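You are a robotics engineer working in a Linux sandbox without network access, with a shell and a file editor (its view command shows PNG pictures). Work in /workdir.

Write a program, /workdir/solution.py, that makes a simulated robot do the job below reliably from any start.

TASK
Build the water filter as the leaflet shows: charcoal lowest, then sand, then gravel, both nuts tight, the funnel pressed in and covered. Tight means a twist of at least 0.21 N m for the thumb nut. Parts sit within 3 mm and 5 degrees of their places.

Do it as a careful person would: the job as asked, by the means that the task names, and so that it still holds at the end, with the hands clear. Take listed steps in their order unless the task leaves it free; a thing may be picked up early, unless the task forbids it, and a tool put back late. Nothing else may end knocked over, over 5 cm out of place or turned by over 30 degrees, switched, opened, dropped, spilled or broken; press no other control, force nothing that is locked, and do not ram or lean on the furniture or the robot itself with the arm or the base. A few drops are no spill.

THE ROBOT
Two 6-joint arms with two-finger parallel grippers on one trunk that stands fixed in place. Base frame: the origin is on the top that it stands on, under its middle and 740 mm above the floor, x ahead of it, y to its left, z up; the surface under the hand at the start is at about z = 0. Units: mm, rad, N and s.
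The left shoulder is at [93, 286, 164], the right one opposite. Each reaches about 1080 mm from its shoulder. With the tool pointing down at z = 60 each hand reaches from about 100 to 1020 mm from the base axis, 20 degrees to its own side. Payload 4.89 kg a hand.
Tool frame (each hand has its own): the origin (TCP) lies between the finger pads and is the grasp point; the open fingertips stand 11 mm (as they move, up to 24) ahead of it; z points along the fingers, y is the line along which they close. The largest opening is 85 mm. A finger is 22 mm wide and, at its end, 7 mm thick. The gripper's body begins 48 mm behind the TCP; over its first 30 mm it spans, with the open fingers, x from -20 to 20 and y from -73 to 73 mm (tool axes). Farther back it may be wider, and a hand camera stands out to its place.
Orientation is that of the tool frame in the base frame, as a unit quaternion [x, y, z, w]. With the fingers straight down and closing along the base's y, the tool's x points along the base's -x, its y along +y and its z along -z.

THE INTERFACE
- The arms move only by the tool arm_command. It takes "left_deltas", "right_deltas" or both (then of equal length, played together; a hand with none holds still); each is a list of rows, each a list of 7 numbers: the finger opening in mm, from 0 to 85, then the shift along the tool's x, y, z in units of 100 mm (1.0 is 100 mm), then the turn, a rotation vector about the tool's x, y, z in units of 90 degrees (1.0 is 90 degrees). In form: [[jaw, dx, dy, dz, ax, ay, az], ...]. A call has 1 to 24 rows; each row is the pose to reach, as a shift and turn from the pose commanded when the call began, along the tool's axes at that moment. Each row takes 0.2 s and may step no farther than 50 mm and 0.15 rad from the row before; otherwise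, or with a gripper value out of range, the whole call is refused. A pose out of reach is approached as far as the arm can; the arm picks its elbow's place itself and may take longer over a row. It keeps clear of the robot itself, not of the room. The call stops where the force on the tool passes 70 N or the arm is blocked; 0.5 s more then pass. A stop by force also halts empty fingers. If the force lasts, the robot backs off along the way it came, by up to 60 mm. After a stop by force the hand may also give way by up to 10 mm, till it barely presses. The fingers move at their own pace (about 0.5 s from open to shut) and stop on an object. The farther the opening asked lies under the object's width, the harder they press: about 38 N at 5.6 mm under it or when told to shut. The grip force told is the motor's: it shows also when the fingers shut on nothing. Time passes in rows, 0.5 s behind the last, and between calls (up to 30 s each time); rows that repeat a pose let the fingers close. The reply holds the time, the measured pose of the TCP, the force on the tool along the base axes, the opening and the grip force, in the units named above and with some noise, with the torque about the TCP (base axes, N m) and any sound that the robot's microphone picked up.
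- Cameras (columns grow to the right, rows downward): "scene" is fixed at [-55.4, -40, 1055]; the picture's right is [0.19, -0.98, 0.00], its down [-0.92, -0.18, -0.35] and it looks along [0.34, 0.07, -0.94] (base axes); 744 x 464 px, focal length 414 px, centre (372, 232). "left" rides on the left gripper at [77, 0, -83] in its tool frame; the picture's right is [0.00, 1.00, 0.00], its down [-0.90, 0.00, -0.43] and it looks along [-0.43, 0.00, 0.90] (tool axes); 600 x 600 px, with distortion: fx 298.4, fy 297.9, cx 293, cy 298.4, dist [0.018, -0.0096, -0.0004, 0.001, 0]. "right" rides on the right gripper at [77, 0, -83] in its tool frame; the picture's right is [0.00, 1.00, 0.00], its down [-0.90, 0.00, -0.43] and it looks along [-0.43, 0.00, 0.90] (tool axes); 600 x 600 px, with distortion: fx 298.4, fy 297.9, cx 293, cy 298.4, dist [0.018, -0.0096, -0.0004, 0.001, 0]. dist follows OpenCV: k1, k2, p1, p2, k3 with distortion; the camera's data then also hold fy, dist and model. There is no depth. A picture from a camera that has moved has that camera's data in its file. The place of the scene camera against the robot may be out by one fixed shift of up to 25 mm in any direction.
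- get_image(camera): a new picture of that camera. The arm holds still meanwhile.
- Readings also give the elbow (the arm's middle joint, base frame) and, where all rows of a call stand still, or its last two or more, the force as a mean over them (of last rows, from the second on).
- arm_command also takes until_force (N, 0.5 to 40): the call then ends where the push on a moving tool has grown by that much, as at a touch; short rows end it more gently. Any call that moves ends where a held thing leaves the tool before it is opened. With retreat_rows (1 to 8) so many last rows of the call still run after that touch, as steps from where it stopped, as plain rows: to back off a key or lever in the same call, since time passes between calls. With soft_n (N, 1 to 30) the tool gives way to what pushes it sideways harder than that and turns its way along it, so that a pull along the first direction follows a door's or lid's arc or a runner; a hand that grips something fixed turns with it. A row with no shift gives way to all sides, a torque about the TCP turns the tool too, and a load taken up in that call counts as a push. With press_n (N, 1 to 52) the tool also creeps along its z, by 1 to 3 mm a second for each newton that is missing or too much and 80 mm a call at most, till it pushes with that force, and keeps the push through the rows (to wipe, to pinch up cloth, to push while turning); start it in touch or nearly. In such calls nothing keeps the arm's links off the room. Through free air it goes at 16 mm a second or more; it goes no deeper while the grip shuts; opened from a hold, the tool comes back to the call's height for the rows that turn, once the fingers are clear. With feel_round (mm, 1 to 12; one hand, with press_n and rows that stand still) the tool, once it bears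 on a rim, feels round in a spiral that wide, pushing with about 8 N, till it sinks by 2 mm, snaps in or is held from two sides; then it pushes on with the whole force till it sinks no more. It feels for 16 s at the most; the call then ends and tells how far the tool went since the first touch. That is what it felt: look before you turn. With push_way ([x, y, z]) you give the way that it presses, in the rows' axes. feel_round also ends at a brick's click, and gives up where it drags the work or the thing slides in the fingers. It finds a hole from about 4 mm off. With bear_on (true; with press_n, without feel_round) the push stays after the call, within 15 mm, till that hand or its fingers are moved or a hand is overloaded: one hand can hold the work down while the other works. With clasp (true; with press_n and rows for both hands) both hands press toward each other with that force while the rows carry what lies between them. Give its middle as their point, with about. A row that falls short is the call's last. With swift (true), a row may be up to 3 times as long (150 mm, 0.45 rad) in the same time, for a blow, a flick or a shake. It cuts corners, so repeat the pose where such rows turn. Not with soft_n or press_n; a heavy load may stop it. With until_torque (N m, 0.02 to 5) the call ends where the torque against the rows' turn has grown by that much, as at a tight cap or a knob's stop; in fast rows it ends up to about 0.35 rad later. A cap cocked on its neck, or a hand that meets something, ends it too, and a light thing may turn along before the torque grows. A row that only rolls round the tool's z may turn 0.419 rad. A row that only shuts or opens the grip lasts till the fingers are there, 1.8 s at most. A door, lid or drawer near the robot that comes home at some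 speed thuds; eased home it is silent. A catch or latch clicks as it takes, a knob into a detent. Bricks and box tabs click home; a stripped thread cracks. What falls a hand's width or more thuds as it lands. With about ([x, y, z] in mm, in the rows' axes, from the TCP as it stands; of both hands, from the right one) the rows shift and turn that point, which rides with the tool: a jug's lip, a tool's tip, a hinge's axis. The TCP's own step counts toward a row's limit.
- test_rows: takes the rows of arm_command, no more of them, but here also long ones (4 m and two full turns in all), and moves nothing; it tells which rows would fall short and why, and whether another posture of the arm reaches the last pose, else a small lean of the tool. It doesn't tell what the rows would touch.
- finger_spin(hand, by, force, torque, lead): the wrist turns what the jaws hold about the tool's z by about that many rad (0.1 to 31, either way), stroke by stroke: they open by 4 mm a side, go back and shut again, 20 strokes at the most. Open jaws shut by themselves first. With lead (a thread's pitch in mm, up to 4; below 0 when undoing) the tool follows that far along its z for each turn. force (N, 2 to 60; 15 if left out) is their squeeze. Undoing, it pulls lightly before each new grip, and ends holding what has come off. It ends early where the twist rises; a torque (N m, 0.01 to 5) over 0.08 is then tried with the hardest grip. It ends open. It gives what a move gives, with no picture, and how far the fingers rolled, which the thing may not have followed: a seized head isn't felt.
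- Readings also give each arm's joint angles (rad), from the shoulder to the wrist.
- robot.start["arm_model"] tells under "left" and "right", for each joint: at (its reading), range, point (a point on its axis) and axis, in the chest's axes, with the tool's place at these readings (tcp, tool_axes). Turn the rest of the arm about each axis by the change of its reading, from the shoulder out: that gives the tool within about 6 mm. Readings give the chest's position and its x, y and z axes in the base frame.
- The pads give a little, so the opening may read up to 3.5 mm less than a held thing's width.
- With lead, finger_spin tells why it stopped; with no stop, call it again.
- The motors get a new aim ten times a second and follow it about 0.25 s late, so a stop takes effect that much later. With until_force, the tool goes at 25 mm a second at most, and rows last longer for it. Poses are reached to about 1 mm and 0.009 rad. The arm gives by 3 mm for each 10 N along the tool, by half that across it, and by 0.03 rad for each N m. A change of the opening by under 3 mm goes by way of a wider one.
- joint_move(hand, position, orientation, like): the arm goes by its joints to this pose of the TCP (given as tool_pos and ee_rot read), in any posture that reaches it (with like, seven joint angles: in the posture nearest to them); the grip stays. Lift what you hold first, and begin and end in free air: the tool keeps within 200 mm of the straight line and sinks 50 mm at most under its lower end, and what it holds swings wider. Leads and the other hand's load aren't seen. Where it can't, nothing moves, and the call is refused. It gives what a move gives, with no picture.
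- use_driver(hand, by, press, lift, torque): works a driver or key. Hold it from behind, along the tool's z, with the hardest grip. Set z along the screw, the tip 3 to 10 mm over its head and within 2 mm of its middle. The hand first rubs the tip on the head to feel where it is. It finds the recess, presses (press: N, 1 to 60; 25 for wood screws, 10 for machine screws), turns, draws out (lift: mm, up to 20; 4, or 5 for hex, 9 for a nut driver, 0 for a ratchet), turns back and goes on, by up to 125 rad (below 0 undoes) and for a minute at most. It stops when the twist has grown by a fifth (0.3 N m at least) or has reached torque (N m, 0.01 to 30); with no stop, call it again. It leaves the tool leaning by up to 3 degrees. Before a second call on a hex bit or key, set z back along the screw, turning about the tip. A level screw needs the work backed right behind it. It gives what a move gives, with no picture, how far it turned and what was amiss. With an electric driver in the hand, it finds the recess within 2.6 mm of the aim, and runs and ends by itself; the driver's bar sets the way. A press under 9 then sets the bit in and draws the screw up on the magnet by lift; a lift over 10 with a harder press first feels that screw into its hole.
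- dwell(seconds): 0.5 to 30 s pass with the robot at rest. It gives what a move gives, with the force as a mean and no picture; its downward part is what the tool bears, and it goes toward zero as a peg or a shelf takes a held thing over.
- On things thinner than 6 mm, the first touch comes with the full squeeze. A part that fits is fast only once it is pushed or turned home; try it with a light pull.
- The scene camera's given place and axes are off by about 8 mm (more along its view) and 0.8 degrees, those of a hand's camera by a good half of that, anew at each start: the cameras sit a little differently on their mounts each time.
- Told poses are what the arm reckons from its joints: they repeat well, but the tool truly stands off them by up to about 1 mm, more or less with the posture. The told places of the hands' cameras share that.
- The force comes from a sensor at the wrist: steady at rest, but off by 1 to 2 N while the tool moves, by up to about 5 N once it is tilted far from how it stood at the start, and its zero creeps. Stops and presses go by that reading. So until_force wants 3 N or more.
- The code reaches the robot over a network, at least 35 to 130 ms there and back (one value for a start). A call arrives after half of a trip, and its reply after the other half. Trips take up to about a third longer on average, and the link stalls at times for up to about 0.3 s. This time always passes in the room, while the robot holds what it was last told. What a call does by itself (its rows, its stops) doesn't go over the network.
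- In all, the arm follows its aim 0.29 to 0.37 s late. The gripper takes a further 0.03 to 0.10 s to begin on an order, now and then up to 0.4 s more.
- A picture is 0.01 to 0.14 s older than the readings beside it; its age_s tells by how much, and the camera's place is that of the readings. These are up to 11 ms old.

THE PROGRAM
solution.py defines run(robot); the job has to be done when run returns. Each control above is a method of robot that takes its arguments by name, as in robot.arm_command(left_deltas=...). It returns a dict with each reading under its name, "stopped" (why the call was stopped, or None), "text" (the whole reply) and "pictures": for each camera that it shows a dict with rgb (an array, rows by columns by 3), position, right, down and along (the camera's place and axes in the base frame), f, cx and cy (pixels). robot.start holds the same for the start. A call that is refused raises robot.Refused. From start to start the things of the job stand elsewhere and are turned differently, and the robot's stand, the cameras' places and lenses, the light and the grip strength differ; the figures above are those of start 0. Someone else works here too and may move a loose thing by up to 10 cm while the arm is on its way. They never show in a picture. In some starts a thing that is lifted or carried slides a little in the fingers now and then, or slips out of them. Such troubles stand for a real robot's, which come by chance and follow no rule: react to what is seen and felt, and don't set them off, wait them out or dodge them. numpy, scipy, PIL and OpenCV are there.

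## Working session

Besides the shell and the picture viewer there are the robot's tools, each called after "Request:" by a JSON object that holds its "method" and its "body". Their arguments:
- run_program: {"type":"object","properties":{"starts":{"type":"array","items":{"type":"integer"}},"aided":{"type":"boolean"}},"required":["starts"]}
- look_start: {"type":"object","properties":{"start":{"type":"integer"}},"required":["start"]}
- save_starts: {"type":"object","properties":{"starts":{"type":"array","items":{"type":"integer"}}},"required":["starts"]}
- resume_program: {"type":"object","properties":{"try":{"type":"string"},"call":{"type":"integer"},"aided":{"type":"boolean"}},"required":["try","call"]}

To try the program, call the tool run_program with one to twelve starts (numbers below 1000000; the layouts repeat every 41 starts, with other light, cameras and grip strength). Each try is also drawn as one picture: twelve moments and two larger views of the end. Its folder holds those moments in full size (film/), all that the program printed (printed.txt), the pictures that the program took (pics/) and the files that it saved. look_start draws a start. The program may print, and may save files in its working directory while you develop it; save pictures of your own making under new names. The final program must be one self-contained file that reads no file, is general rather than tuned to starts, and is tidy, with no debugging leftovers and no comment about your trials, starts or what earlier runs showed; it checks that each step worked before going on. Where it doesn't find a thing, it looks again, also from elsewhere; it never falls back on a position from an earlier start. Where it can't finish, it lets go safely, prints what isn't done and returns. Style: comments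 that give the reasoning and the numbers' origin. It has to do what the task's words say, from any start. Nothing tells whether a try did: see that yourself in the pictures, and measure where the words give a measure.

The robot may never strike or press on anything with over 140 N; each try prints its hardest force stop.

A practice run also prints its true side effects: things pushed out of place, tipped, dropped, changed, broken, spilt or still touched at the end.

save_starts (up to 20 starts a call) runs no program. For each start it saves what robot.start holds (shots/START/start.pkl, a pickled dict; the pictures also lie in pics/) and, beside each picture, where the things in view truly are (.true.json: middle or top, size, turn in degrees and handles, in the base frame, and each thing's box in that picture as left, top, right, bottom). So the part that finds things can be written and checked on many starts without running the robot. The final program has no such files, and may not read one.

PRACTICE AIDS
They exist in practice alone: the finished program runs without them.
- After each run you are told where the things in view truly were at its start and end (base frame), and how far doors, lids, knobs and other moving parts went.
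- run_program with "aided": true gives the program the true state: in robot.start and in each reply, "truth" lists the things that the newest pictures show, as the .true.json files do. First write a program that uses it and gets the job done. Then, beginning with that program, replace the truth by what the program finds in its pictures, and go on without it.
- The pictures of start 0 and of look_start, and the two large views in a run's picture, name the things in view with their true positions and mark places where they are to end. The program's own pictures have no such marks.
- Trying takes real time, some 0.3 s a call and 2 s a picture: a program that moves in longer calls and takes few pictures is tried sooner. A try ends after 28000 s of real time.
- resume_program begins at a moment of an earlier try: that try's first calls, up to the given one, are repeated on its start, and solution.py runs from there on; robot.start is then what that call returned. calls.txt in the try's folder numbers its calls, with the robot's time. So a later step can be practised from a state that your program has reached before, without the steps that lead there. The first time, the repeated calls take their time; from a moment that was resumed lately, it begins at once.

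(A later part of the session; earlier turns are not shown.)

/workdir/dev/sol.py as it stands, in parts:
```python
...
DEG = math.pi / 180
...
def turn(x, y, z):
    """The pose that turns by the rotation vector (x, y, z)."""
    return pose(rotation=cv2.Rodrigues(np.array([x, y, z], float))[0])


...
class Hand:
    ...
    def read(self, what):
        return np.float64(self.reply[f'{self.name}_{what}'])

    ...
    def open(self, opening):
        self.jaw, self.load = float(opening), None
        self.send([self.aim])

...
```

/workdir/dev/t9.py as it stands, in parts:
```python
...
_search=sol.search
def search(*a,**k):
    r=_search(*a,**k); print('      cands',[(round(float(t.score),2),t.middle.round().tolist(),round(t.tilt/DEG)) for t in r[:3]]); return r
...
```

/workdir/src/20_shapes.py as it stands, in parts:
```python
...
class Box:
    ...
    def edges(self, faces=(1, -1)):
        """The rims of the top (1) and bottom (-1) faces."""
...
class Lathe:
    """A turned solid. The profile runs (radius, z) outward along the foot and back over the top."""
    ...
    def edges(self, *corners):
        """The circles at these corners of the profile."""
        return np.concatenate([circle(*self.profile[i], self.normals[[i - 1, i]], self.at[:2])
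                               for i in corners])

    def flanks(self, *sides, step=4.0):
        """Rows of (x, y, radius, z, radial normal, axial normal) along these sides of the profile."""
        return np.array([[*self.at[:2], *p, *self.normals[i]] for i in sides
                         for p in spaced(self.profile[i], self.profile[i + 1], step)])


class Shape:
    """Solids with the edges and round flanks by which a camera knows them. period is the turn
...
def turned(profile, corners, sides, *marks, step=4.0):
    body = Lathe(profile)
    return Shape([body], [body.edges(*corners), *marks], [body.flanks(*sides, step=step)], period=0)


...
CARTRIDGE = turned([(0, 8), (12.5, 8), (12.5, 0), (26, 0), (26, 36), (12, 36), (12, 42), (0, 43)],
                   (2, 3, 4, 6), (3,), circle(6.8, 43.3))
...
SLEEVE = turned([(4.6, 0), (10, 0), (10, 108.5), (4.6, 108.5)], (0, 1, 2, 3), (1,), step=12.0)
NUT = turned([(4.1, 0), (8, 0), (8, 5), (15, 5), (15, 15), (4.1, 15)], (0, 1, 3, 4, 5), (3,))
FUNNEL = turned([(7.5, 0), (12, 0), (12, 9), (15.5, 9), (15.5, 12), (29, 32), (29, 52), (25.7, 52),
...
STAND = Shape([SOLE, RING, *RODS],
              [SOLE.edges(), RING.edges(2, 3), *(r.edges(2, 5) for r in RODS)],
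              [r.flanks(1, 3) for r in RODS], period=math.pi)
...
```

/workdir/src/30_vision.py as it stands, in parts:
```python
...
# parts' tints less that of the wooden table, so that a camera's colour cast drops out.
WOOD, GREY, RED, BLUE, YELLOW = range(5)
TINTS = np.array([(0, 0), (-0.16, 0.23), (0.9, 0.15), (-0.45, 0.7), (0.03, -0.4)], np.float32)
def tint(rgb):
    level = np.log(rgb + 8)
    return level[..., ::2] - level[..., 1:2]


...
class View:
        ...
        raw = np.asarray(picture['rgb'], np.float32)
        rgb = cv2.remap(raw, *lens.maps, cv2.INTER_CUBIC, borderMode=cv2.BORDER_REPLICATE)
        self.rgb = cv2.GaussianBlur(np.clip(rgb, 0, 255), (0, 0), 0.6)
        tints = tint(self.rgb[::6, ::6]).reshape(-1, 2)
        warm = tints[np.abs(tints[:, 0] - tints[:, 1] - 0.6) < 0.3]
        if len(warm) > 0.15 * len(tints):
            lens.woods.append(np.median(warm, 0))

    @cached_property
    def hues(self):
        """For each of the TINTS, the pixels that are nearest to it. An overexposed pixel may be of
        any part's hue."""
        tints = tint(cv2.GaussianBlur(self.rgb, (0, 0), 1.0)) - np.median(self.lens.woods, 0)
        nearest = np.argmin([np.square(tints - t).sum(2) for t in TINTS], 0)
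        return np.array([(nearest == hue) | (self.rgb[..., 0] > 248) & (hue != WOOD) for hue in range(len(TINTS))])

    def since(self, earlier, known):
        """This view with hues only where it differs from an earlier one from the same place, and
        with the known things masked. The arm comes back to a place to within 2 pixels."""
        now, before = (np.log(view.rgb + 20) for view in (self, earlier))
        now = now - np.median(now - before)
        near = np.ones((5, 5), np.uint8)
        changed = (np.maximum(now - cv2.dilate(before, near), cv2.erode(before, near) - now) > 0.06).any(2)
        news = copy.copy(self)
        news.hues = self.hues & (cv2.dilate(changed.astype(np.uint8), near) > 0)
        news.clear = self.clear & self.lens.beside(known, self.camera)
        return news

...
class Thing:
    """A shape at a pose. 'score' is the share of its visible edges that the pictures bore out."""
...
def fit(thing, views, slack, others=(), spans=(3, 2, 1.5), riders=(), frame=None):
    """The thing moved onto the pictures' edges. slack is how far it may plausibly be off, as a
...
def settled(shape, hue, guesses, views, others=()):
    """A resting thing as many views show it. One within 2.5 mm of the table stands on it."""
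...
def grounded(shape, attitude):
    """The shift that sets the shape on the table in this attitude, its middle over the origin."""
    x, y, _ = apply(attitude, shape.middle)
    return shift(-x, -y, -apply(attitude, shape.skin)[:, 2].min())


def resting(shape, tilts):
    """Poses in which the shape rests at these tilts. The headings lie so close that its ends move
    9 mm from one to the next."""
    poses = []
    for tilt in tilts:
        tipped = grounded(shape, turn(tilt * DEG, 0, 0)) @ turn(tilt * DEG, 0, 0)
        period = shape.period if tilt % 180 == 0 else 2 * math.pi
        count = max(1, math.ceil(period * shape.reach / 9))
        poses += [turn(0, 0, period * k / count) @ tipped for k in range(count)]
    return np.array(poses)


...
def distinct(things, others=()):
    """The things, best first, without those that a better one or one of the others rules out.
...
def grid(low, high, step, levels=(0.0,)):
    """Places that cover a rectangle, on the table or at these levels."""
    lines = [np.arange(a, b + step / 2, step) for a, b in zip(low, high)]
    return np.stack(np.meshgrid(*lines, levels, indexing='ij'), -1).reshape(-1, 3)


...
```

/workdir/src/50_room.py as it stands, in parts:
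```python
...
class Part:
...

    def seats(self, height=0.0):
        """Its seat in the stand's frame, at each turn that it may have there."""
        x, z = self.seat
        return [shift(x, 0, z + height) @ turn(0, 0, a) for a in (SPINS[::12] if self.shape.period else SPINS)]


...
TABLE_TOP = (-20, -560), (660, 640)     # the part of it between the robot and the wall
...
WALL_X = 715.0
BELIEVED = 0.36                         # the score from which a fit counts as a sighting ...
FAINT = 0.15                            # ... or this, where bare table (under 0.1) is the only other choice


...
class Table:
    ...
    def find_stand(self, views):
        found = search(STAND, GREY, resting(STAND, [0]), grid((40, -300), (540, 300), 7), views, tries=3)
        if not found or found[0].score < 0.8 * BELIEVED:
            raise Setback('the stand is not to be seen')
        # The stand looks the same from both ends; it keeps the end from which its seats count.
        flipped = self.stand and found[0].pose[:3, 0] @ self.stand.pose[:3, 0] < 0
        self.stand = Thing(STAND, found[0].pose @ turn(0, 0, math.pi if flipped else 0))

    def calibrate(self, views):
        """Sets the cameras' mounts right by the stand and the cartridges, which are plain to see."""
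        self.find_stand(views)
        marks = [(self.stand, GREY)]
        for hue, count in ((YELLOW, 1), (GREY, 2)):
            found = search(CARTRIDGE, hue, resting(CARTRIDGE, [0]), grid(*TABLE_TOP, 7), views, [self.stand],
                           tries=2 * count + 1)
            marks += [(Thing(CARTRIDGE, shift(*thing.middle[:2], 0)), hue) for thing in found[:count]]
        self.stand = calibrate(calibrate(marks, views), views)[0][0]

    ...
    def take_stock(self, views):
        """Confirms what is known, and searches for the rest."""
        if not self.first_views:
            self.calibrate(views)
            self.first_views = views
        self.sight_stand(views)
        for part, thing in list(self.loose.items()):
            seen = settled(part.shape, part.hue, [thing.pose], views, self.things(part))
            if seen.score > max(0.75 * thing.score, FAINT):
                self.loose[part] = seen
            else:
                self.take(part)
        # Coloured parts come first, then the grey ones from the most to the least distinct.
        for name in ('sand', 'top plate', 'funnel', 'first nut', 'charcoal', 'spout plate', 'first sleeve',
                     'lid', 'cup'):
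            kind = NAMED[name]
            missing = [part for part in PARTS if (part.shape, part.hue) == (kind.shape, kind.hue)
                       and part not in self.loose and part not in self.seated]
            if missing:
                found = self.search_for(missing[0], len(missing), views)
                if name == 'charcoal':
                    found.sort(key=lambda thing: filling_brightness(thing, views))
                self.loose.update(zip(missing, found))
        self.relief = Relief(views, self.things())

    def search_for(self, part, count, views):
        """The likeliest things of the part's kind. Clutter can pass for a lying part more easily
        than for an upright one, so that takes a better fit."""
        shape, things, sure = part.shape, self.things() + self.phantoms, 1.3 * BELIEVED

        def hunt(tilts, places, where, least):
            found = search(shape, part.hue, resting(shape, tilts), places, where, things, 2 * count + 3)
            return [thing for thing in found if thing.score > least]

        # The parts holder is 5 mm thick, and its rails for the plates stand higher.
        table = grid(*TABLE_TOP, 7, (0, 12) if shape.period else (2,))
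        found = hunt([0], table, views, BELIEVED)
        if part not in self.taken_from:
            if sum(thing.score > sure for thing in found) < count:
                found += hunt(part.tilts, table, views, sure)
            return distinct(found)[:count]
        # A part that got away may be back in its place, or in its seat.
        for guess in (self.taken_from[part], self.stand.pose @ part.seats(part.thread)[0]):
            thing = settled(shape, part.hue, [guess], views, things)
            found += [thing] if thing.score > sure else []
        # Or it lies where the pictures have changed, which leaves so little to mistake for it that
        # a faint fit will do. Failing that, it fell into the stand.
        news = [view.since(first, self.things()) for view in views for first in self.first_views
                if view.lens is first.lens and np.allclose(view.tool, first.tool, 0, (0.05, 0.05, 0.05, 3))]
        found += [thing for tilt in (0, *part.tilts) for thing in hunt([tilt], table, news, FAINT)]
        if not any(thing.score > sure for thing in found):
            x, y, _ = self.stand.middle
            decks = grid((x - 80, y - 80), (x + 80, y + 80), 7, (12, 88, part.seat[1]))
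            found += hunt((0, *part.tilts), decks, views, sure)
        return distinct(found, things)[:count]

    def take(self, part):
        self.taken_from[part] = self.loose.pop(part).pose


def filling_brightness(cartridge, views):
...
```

```bash
cd /workdir && python3 - <<'E'
p='src/20_shapes.py'; s=open(p).read()
s=s.replace('''NUT = turned(''','''# When it lies (y up) it shows as the ceiling's glint, 8 mm wide and halfway from axis to top.
GLINT, KEEL = (Lathe([(0, 0), (r, 0), (r, 108.5), (0, 108.5)], (0, y)) for r, y in ((3.8, 5.3), (3, -7)))
LYING_SLEEVE = Shape([GLINT, KEEL], [GLINT.edges(1, 2)[::2]], [GLINT.flanks(1)], period=0)
NUT = turned(''')
open(p,'w').write(s)
p='src/30_vision.py'; s=open(p).read()
s=s.replace("WOOD, GREY, RED, BLUE, YELLOW = range(5)","WOOD, GREY, RED, BLUE, YELLOW, WHITE = range(6)")
a=s.index('    @cached_property\n    def hues'); b=s.index('    def since')
s=s[:a]+'''    @cached_property
    def hues(self):
        """For each hue, the pixels that have it. An overexposed pixel may be of any part's hue.
        White has twice the wood's blue, the parts holder 1.4 times."""
        tints = tint(cv2.GaussianBlur(self.rgb, (0, 0), 1.0)) - np.median(self.lens.woods, 0)
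        nearest = np.argmin([np.square(tints - t).sum(2) for t in TINTS], 0)
        red, _, blue = self.rgb.transpose(2, 0, 1)
        white = blue > min(1.65 * np.median(np.append(blue[nearest == WOOD], 120)), 235)
        return np.array([nearest == WOOD, *((nearest == hue) | (red > 248) for hue in range(GREY, WHITE)), white])

'''+s[b:]
open(p,'w').write(s)
p='src/50_room.py'; s=open(p).read()
s=s.replace('''    def seats(self''','''    def guise(self, tilt):
        """The shape and hue by which it is known when it rests at this tilt."""
        lying = self.shape is SLEEVE and math.sin(tilt) > 0.7
        return (LYING_SLEEVE, WHITE) if lying else (self.shape, self.hue)

    def seats(self''')
s=s.replace("seen = settled(part.shape, part.hue, [thing.pose], views, self.things(part))\n            if seen.score > max(0.75 * thing.score, FAINT):","seen = settled(*part.guise(thing.tilt), [thing.pose], views, self.things(part))\n            if seen.score > max(0.75 * thing.score, 0.8 * BELIEVED):")
s=s.replace("""BELIEVED = 0.36                         # the score from which a fit counts as a sighting ...
FAINT = 0.15                            # ... or this, where bare table (under 0.1) is the only other choice
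""","""BELIEVED, SURE = 0.36, 0.47             # a part's fit scores 0.5 to 0.85, that to clutter under 0.35
""")
a=s.index('    def search_for'); b=s.index('    def take(self')
s=s[:a]+'''    def search_for(self, part, count, views):
        """The likeliest things of the part's kind. Clutter can pass for a lying part more easily
        than for an upright one, so that takes a better fit."""
        things = self.things() + self.phantoms

        def hunt(tilts, places, where, least):
            for tilt in tilts:
                shape, hue = part.guise(tilt * DEG)
                hits = search(shape, hue, resting(shape, tilt), places, where, things, 2 * count + 3)
                found.extend(thing for thing in hits if thing.score > least)

        def enough():
            return sum(thing.score > SURE for thing in distinct(found)) >= count

        # The parts holder is 5 mm thick, and its rails for the plates stand higher.
        table = grid(*TABLE_TOP, 7, (0, 12) if part.shape.period else (2,))
        found = []
        hunt([0], table, views, BELIEVED)
        if part in self.taken_from:
            # A part that got away may be back in its place, or in its seat, or else it lies where
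            # the pictures have changed. Failing that, it fell into the stand.
            for guess in (self.taken_from[part], self.stand.pose @ part.seats(part.thread)[0]):
                thing = settled(*part.guise(Thing(part.shape, guess).tilt), [guess], views, things)
                found += [thing] if thing.score > SURE else []
            news = [view.since(first, self.things()) for view in views for first in self.first_views
                    if view.lens is first.lens and np.allclose(view.tool, first.tool, 0, (0.05, 0.05, 0.05, 3))]
            hunt((0, *part.tilts), table, news, 0.8 * BELIEVED)
            x, y, _ = self.stand.middle
            if not enough():
                hunt((0, *part.tilts), grid((x - 80, y - 80), (x + 80, y + 80), 7, (12, 88, part.seat[1])), views, SURE)
        elif not enough():
            hunt(part.tilts, table, views, SURE)
        return distinct(found, things)[:count]

'''+s[b:]
s=s.replace("resting(STAND, [0])","resting(STAND)").replace("resting(CARTRIDGE, [0])","resting(CARTRIDGE)")
open(p,'w').write(s)
p='src/30_vision.py'; s=open(p).read()
a=s.index('def resting'); b=s.index('def search(')
s=s[:a]+'''def resting(shape, tilt=0):
    """Poses in which the shape rests at this tilt, in degrees. The headings lie so close that its
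    ends move 9 mm from one to the next."""
    tipped = grounded(shape, turn(tilt * DEG, 0, 0)) @ turn(tilt * DEG, 0, 0)
    period = shape.period if tilt % 180 == 0 else 2 * math.pi
    count = max(1, math.ceil(period * shape.reach / 9))
    return np.array([turn(0, 0, period * k / count) @ tipped for k in range(count)])


'''+s[b:]
open(p,'w').write(s)
E
dev/build.sh; cd dev; export OMP_NUM_THREADS=1; (python3 t9.py 013_start0 > /tmp/a.txt 2>&1 &  python3 t9.py 013_start2 > /tmp/b.txt 2>&1; wait); cat /tmp/a.txt /tmp/b.txt
```

```text
013_start0 sand 0.67 z-0.6; top plate 0.80 z-0.7; funnel 0.63 z+0.8; nut 0.68 z-0.5; nut 0.56 z-0.5; charcoal 0.74 z-0.6; gravel 0.57 z-0.6; spout plate 0.77 z-0.2; sleeve 0.64 z-0.0; sleeve 0.60 z+0.2; lid 0.68 z-0.5; cup 0.51 z+0.0
   n 12 cpu 55
      cands [(0.67, [124.0, 43.0, 21.0], 0)]
      cands []
      cands [(0.13, [138.0, 57.0, 29.0], 102)]
      cands [(0.19, [126.0, 45.0, 21.0], 180)]
  resurvey 30 ['sand'] cpu 11 n 12
013_start0 sand 0.67 z-0.6
      cands [(0.2, [512.0, 191.0, 54.0], 0), (0.16, [222.0, -386.0, 54.0], 0), (0.15, [538.0, 183.0, 64.0], 0)]
      cands [(0.18, [-14.0, 37.0, 54.0], 0), (0.13, [226.0, 96.0, 54.0], 0), (0.12, [477.0, -199.0, 58.0], 0)]
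      cands [(0.48, [185.0, 67.0, 10.0], 90)]
  resurvey 61 ['second sleeve'] cpu 10 n 12
013_start0 sleeve 0.48 z+0.6
013_start2 sand 0.63 z-0.6; top plate 0.84 z-0.7; funnel 0.79 z-0.5; nut 0.68 z-0.5; nut 0.63 z-0.5; charcoal 0.75 z-0.6; gravel 0.62 z-0.6; spout plate 0.81 z-0.1; sleeve 0.62 z+0.6; sleeve 0.59 z+0.4; lid 0.76 z-0.5; cup 0.70 z+0.0
   n 12 cpu 46
      cands [(0.56, [464.0, 314.0, 59.0], 0), (0.2, [573.0, 191.0, 60.0], 0), (0.15, [569.0, -195.0, 54.0], 0)]
      cands [(0.15, [-13.0, 38.0, 54.0], 0), (0.13, [316.0, -387.0, 54.0], 0), (0.09, [546.0, -466.0, 54.0], 0)]
      cands [(0.14, [366.0, 332.0, 10.0], 90), (0.13, [603.0, -511.0, 23.0], 76), (0.08, [618.0, -520.0, 25.0], 106)]
  resurvey 41 ['second sleeve'] cpu 8 n 12
013_start2 sleeve 0.56 z-0.0
```

```bash
cd /workdir && wc -l src/*.py && cat src/10_geom.py src/20_shapes.py
```

```text
   91 src/10_geom.py
  219 src/20_shapes.py
  411 src/30_vision.py
  101 src/40_robot.py
  118 src/45_hand.py
  237 src/50_room.py
  352 src/60_job.py
 1529 total
import copy
import itertools
import math
from dataclasses import dataclass
from functools import cached_property, lru_cache

import cv2
import numpy as np
from scipy import ndimage
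from scipy.optimize import least_squares
from scipy.spatial.transform import Rotation

# ---------------------------------------------------------------------------------------------
# Poses are 4 x 4 matrices; lengths are in mm and angles in rad.
# ---------------------------------------------------------------------------------------------

UP = np.array([0.0, 0.0, 1.0])
DEG = math.pi / 180


def pose(position=(0, 0, 0), rotation=None):
    T = np.eye(4)
    T[:3, 3] = position
    if rotation is not None:
        T[:3, :3] = rotation
    return T


def shift(x, y, z):
    return pose((x, y, z))


def turn(x, y, z):
    """The pose that turns by the rotation vector (x, y, z)."""
    return pose(rotation=cv2.Rodrigues(np.array([x, y, z], float))[0])


def inverse(T):
    return pose(-T[:3, :3].T @ T[:3, 3], T[:3, :3].T)


def apply(T, points):
    return np.asarray(points) @ T[:3, :3].T + T[:3, 3]


def rotvec(T):
    return Rotation.from_matrix(T[:3, :3]).as_rotvec()


def twist(v):
    """The pose for a shift v[:3] and a rotation vector v[3:]."""
    return shift(*v[:3]) @ turn(*v[3:])


def twists(vectors):
    poses = np.tile(np.eye(4), (len(vectors), 1, 1))
    poses[:, :3, 3], poses[:, :3, :3] = vectors[:, :3], Rotation.from_rotvec(vectors[:, 3:]).as_matrix()
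    return poses


def norm(v):
    return np.linalg.norm(v, axis=-1)


def unit(v):
    return v / np.maximum(norm(v), 1e-9)[..., None]


def angle_between(a, b):
    return math.acos(np.clip(unit(np.asarray(a)) @ unit(np.asarray(b)), -1, 1))


def heading(T):
    return math.atan2(T[1, 0], T[0, 0])


def wrap(angle, period=2 * math.pi):
    return (angle + period / 2) % period - period / 2


def swing(a, b):
    """The smallest turn that takes direction a to direction b."""
    axis = np.cross(a, b)
    return turn(*unit(axis) * angle_between(a, b))


def downward(x, y, z, yaw=0.0, lean=0.0):
    """A tool that points down; its camera looks toward yaw, and lean tips the fingers that way."""
    return shift(x, y, z) @ turn(0, 0, yaw) @ turn(0, math.pi - lean, 0)


# ---------------------------------------------------------------------------------------------
# Solids. Each gives a signed distance (for hiding and collisions), points on its skin, and the
# edges that a camera sees as rows of (point, tangent, normal of one face, normal of the other).
# ---------------------------------------------------------------------------------------------

def spaced(a, b, step):
    n = max(1, round(float(norm(np.subtract(b, a))) / step))
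    return np.linspace(a, b, 2 * n + 1)[1::2]


def circle(radius, z, normals=((0, 1), (0, 1)), at=(0, 0)):
    """A circular edge; the faces' normals are given as (radial, axial)."""
    a = np.linspace(0, 2 * math.pi, max(14, round(radius * 1.6)), endpoint=False)
    out = np.stack([np.cos(a), np.sin(a), 0 * a], 1)
    faces = [out * radial + UP * axial for radial, axial in normals]
    return np.stack([out * radius + (*at, z), np.cross(UP, out), *faces], 1)


class Box:
    def __init__(self, low, high, frame=np.eye(4), step=5.0):
        self.half = (np.array(high, float) - low) / 2
        self.frame = frame @ pose(self.half + low)
        self.back = inverse(self.frame)
        self.step = step

    def distance(self, points):
        q = np.abs(apply(self.back, points)) - self.half
        return norm(np.maximum(q, 0)) + np.minimum(q.max(-1), 0)

    def skin(self):
        axes = [np.linspace(-h, h, math.ceil(2 * h / self.step) + 1) for h in self.half]
        grid = np.stack(np.meshgrid(*axes), -1).reshape(-1, 3)
        return apply(self.frame, grid[(np.abs(grid) > self.half - 1e-6).any(1)])

    def edges(self, faces=(1, -1)):
        """The rims of the top (1) and bottom (-1) faces."""
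        rows = []
        for up, (i, j), side in itertools.product(faces, ((0, 1), (1, 0)), (1, -1)):
            along, out = np.eye(3)[i], np.eye(3)[j] * side
            middle = (out + UP * up) * self.half
            for p in spaced(middle - along * self.half, middle + along * self.half, self.step):
                rows.append([p, along, out, UP * up])
        rows = np.array(rows) @ self.frame[:3, :3].T
        rows[:, 0] += self.frame[:3, 3]
        return rows


class Lathe:
    """A turned solid. The profile runs (radius, z) outward along the foot and back over the top."""
    GRAIN = 0.25

    def __init__(self, profile, at=(0, 0)):
        self.profile = np.array(profile, float)
        self.at = np.array([*at, 0.0])
        run = unit(np.roll(self.profile, -1, 0) - self.profile)
        self.normals = np.stack([run[:, 1], -run[:, 0]], 1)
        self.low = np.array([0, self.profile[:, 1].min() - 3])
        self.high = self.profile.max(0) + 3
        solid = np.zeros(((self.high - self.low) / self.GRAIN + 2).astype(int)[::-1], np.uint8)
        cv2.fillPoly(solid, [np.round((self.profile - self.low) / self.GRAIN).astype(np.int32)], 1)
        outside, inside = (ndimage.distance_transform_edt(m) for m in (1 - solid, solid))
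        self.table = self.GRAIN * (outside - np.maximum(inside - 1, 0))

    def distance(self, points):
        p = points - self.at
        q = np.stack([np.hypot(p[..., 0], p[..., 1]), p[..., 2]], -1)
        near = np.clip(q, self.low, self.high)
        cell = np.round((near - self.low) / self.GRAIN).astype(int)
        return self.table[cell[..., 1], cell[..., 0]] + norm(q - near)

    def skin(self):
        rings = [p for a, b in zip(self.profile, np.roll(self.profile, -1, 0))
                 for p in (a, *spaced(a, b, 6.0)) if p[0] > 2]
        return np.concatenate([circle(r, z)[:, 0] for r, z in rings]) + self.at

    def edges(self, *corners):
        """The circles at these corners of the profile."""
        return np.concatenate([circle(*self.profile[i], self.normals[[i - 1, i]], self.at[:2])
                               for i in corners])

    def flanks(self, *sides, step=4.0):
        """Rows of (x, y, radius, z, radial normal, axial normal) along these sides of the profile."""
        return np.array([[*self.at[:2], *p, *self.normals[i]] for i in sides
                         for p in spaced(self.profile[i], self.profile[i + 1], step)])


class Shape:
    """Solids with the edges and round flanks by which a camera knows them. period is the turn
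    about z after which it looks the same, 0 for a round thing."""

    def __init__(self, solids, edges=(), flanks=(), period=2 * math.pi):
        self.solids, self.period = solids, period
        self.edges = np.concatenate([np.zeros((0, 4, 3)), *edges]).astype(np.float32)
        self.flanks = np.concatenate([np.zeros((0, 6)), *flanks]).astype(np.float32)
        self.skin = np.concatenate([s.skin() for s in solids])
        self.middle = (self.skin.min(0) + self.skin.max(0)) / 2
        self.reach = float(norm(self.skin - self.middle).max())
        # Twelve points well inside the outline of the first solid, at which its hue is read.
        body = solids[0].skin()
        body = body[np.random.default_rng(1).choice(len(body), 6, replace=False)] - body.mean(0)
        self.core = (solids[0].skin().mean(0) + 0.75 * np.vstack([body, -body])).astype(np.float32)

    def distance(self, points):
        return np.min([s.distance(points) for s in self.solids], 0)

    def outline(self, eyes, stride=1):
        """Points, tangents and whether they face the eye, each (eyes, points), in the shape's frame."""
        eyes = eyes.astype(np.float32)
        p, t, first, second = self.edges[::stride].transpose(1, 0, 2)
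        facing = np.maximum(eyes @ first.T - (p * first).sum(1), eyes @ second.T - (p * second).sum(1))
        points = [np.broadcast_to(p, (len(eyes), *p.shape))]
        tangents = [np.broadcast_to(t, points[0].shape)]
        seen = [facing > 0]
        if len(self.flanks):
            x, y, r, z, radial, axial = self.flanks[::stride].T
            dx, dy = eyes[:, :1] - x, eyes[:, 1:2] - y
            away = np.hypot(dx, dy) + 1e-6
            # On a flank's outline the line of sight grazes the surface.
            cos = (r - axial / radial * (eyes[:, 2:] - z)) / away
            sin = np.sqrt(np.maximum(1 - cos * cos, 0))
            for s in (sin, -sin):
                ux, uy = (dx * cos - dy * s) / away, (dy * cos + dx * s) / away
                points.append(np.stack([x + r * ux, y + r * uy, z + 0 * ux], -1))
                tangents.append(np.stack([-axial * ux, -axial * uy, radial + 0 * ux], -1))
                seen.append(np.abs(cos) < 0.9)
        return tuple(np.concatenate(v, 1) for v in (points, tangents, seen))

    def hides(self, points, eye):
        """Which of the points lie behind this shape; all in the shape's frame."""
        way = unit(eye - points)
        middle = ((self.middle - points) * way).sum(1)
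        near = (norm(points + way * middle[:, None] - self.middle) < self.reach) & (middle > -self.reach)
        hidden = np.zeros(len(points), bool)
        if near.any():
            steps = np.arange(-self.reach, self.reach, 2.5) + middle[near, None]
            steps = np.clip(steps, 1.5, norm(eye - points[near])[:, None] - 30)
            probes = points[near, None] + way[near, None] * steps[..., None]
            hidden[near] = (self.distance(probes) < -0.3).any(1)
        return hidden


def turned(profile, corners, sides, *marks, step=4.0):
    body = Lathe(profile)
    return Shape([body], [body.edges(*corners), *marks], [body.flanks(*sides, step=step)], period=0)


# The parts' measures, taken from close pictures and the jaws' readings. A part's frame has its
# origin in the middle of its foot and z along its axis; a plate's x runs along its length.
ROD_X, ROD_TOP = 56.0, 223.0
CUP = turned([(0, 0), (27, 0), (27, 52), (24.5, 52), (24.5, 3), (0, 3)], (1, 2, 3), (1,))
CARTRIDGE = turned([(0, 8), (12.5, 8), (12.5, 0), (26, 0), (26, 36), (12, 36), (12, 42), (0, 43)],
                   (2, 3, 4, 6), (3,), circle(6.8, 43.3))
# A sleeve's flanks mirror the table, so they count for less than its ends.
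SLEEVE = turned([(4.6, 0), (10, 0), (10, 108.5), (4.6, 108.5)], (0, 1, 2, 3), (1,), step=12.0)
# When it lies (y up) it shows as the ceiling's glint, 8 mm wide and halfway from axis to top.
GLINT, KEEL = (Lathe([(0, 0), (r, 0), (r, 108.5), (0, 108.5)], (0, y)) for r, y in ((3.8, 5.3), (3, -7)))
LYING_SLEEVE = Shape([GLINT, KEEL], [GLINT.edges(1, 2)[::2]], [GLINT.flanks(1)], period=0)
NUT = turned([(4.1, 0), (8, 0), (8, 5), (15, 5), (15, 15), (4.1, 15)], (0, 1, 3, 4, 5), (3,))
FUNNEL = turned([(7.5, 0), (12, 0), (12, 9), (15.5, 9), (15.5, 12), (29, 32), (29, 52), (25.7, 52),
                 (25.7, 33), (7.5, 12)], (1, 3, 5, 6, 7), (1, 4, 5))
LID = turned([(0, 0), (25, 0), (25, 8), (29.5, 8), (29.5, 12), (8, 12), (8, 27), (0, 27)],
             (1, 3, 4, 6), (5,))


def plate(bottom, top, bosses, edges):
    slab = Box((-72, -27, bottom), (72, 27, top))
    holes = [circle(4.6, z, ((0, up), (0, up)), (x, 0))
             for x in (-ROD_X, ROD_X) for z, up in ((top, 1), (bottom, -1))]
    return Shape([slab, *bosses], [slab.edges(), *holes, *edges], period=math.pi)


NIPPLE = Lathe([(0, 0), (10, 0), (10, 9), (11.5, 17), (11.5, 22.5), (0, 24)])
COLLAR = Lathe([(12.8, 0), (16, 0), (16, 18.3), (12.8, 18.3)])
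SPOUT_PLATE = plate(9, 17, [NIPPLE],
                    [NIPPLE.edges(1, 4), circle(6.8, 24.3), circle(6, 0, ((0, -1), (0, -1)))])
TOP_PLATE = plate(0, 8, [COLLAR], [COLLAR.edges(0, 2, 3)])

SOLE = Box((-80, -50, 0), (80, 50, 12))
RING = Lathe([(28.2, 12), (31.8, 12), (31.8, 18), (28.2, 18)])
RODS = [Lathe([(0, 12), (9, 12), (9, 80), (3.9, 80), (3.9, 220), (3, ROD_TOP), (0, ROD_TOP)], (x, 0))
        for x in (-ROD_X, ROD_X)]
STAND = Shape([SOLE, RING, *RODS],
              [SOLE.edges(), RING.edges(2, 3), *(r.edges(2, 5) for r in RODS)],
              [r.flanks(1, 3) for r in RODS], period=math.pi)


def tip_reach(opening):
    """How far the fingertips stand ahead of the TCP: they swing on 57.5 mm links, from 11 to 24."""
    return 11 - 43.6 + math.sqrt(57.5 ** 2 - (opening / 2 - 5) ** 2)


def bar(a, b, thickness, width):
    """A link of the gripper between two (y, z) points."""
    length = math.dist(a, b)
    frame = shift(0, *a) @ turn(math.atan2(b[1] - a[1], b[0] - a[0]), 0, 0)
    return Box((-width / 2, 0, -thickness / 2), (width / 2, length, thickness / 2), frame, 12.0)


WRIST = Lathe([(0, -190), (39, -190), (39, -95), (0, -95)])
HOUSING = [WRIST, Box((-20, -40, -100), (20, 40, -48), step=12.0),
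           Box((-57, -16, -120), (-33, 16, -77), step=12.0),
           Box((63, -14, -114), (93, 14, -77), step=12.0),
           Box((0, -10, -6), (34, 10, 6), shift(36, 0, -120) @ turn(0, -25 * DEG, 0), 12.0)]


@lru_cache(None)
def gripper(opening):
    """The hand in its tool frame, from the robot's description and pictures by the other hand."""
    y, z = opening / 2, tip_reach(opening)
    knee = (57 + 10 * (opening / 85) ** 2, -67 - 14 * opening / 85)
    solids = list(HOUSING)
    for s in (1, -1):
        solids += [bar((s * (y + 4.5), z - 12), (s * (y + 4.5), z), 9, 22),
                   bar((s * (y + 7.5), z - 42), (s * (y + 7.5), z - 12), 15, 22),
                   bar((s * (y + 9), z - 39), (s * 13, -74), 12, 39),
                   bar((s * (y + 24), z - 40), (s * knee[0], knee[1]), 13, 29)]
    return Shape(solids)
```

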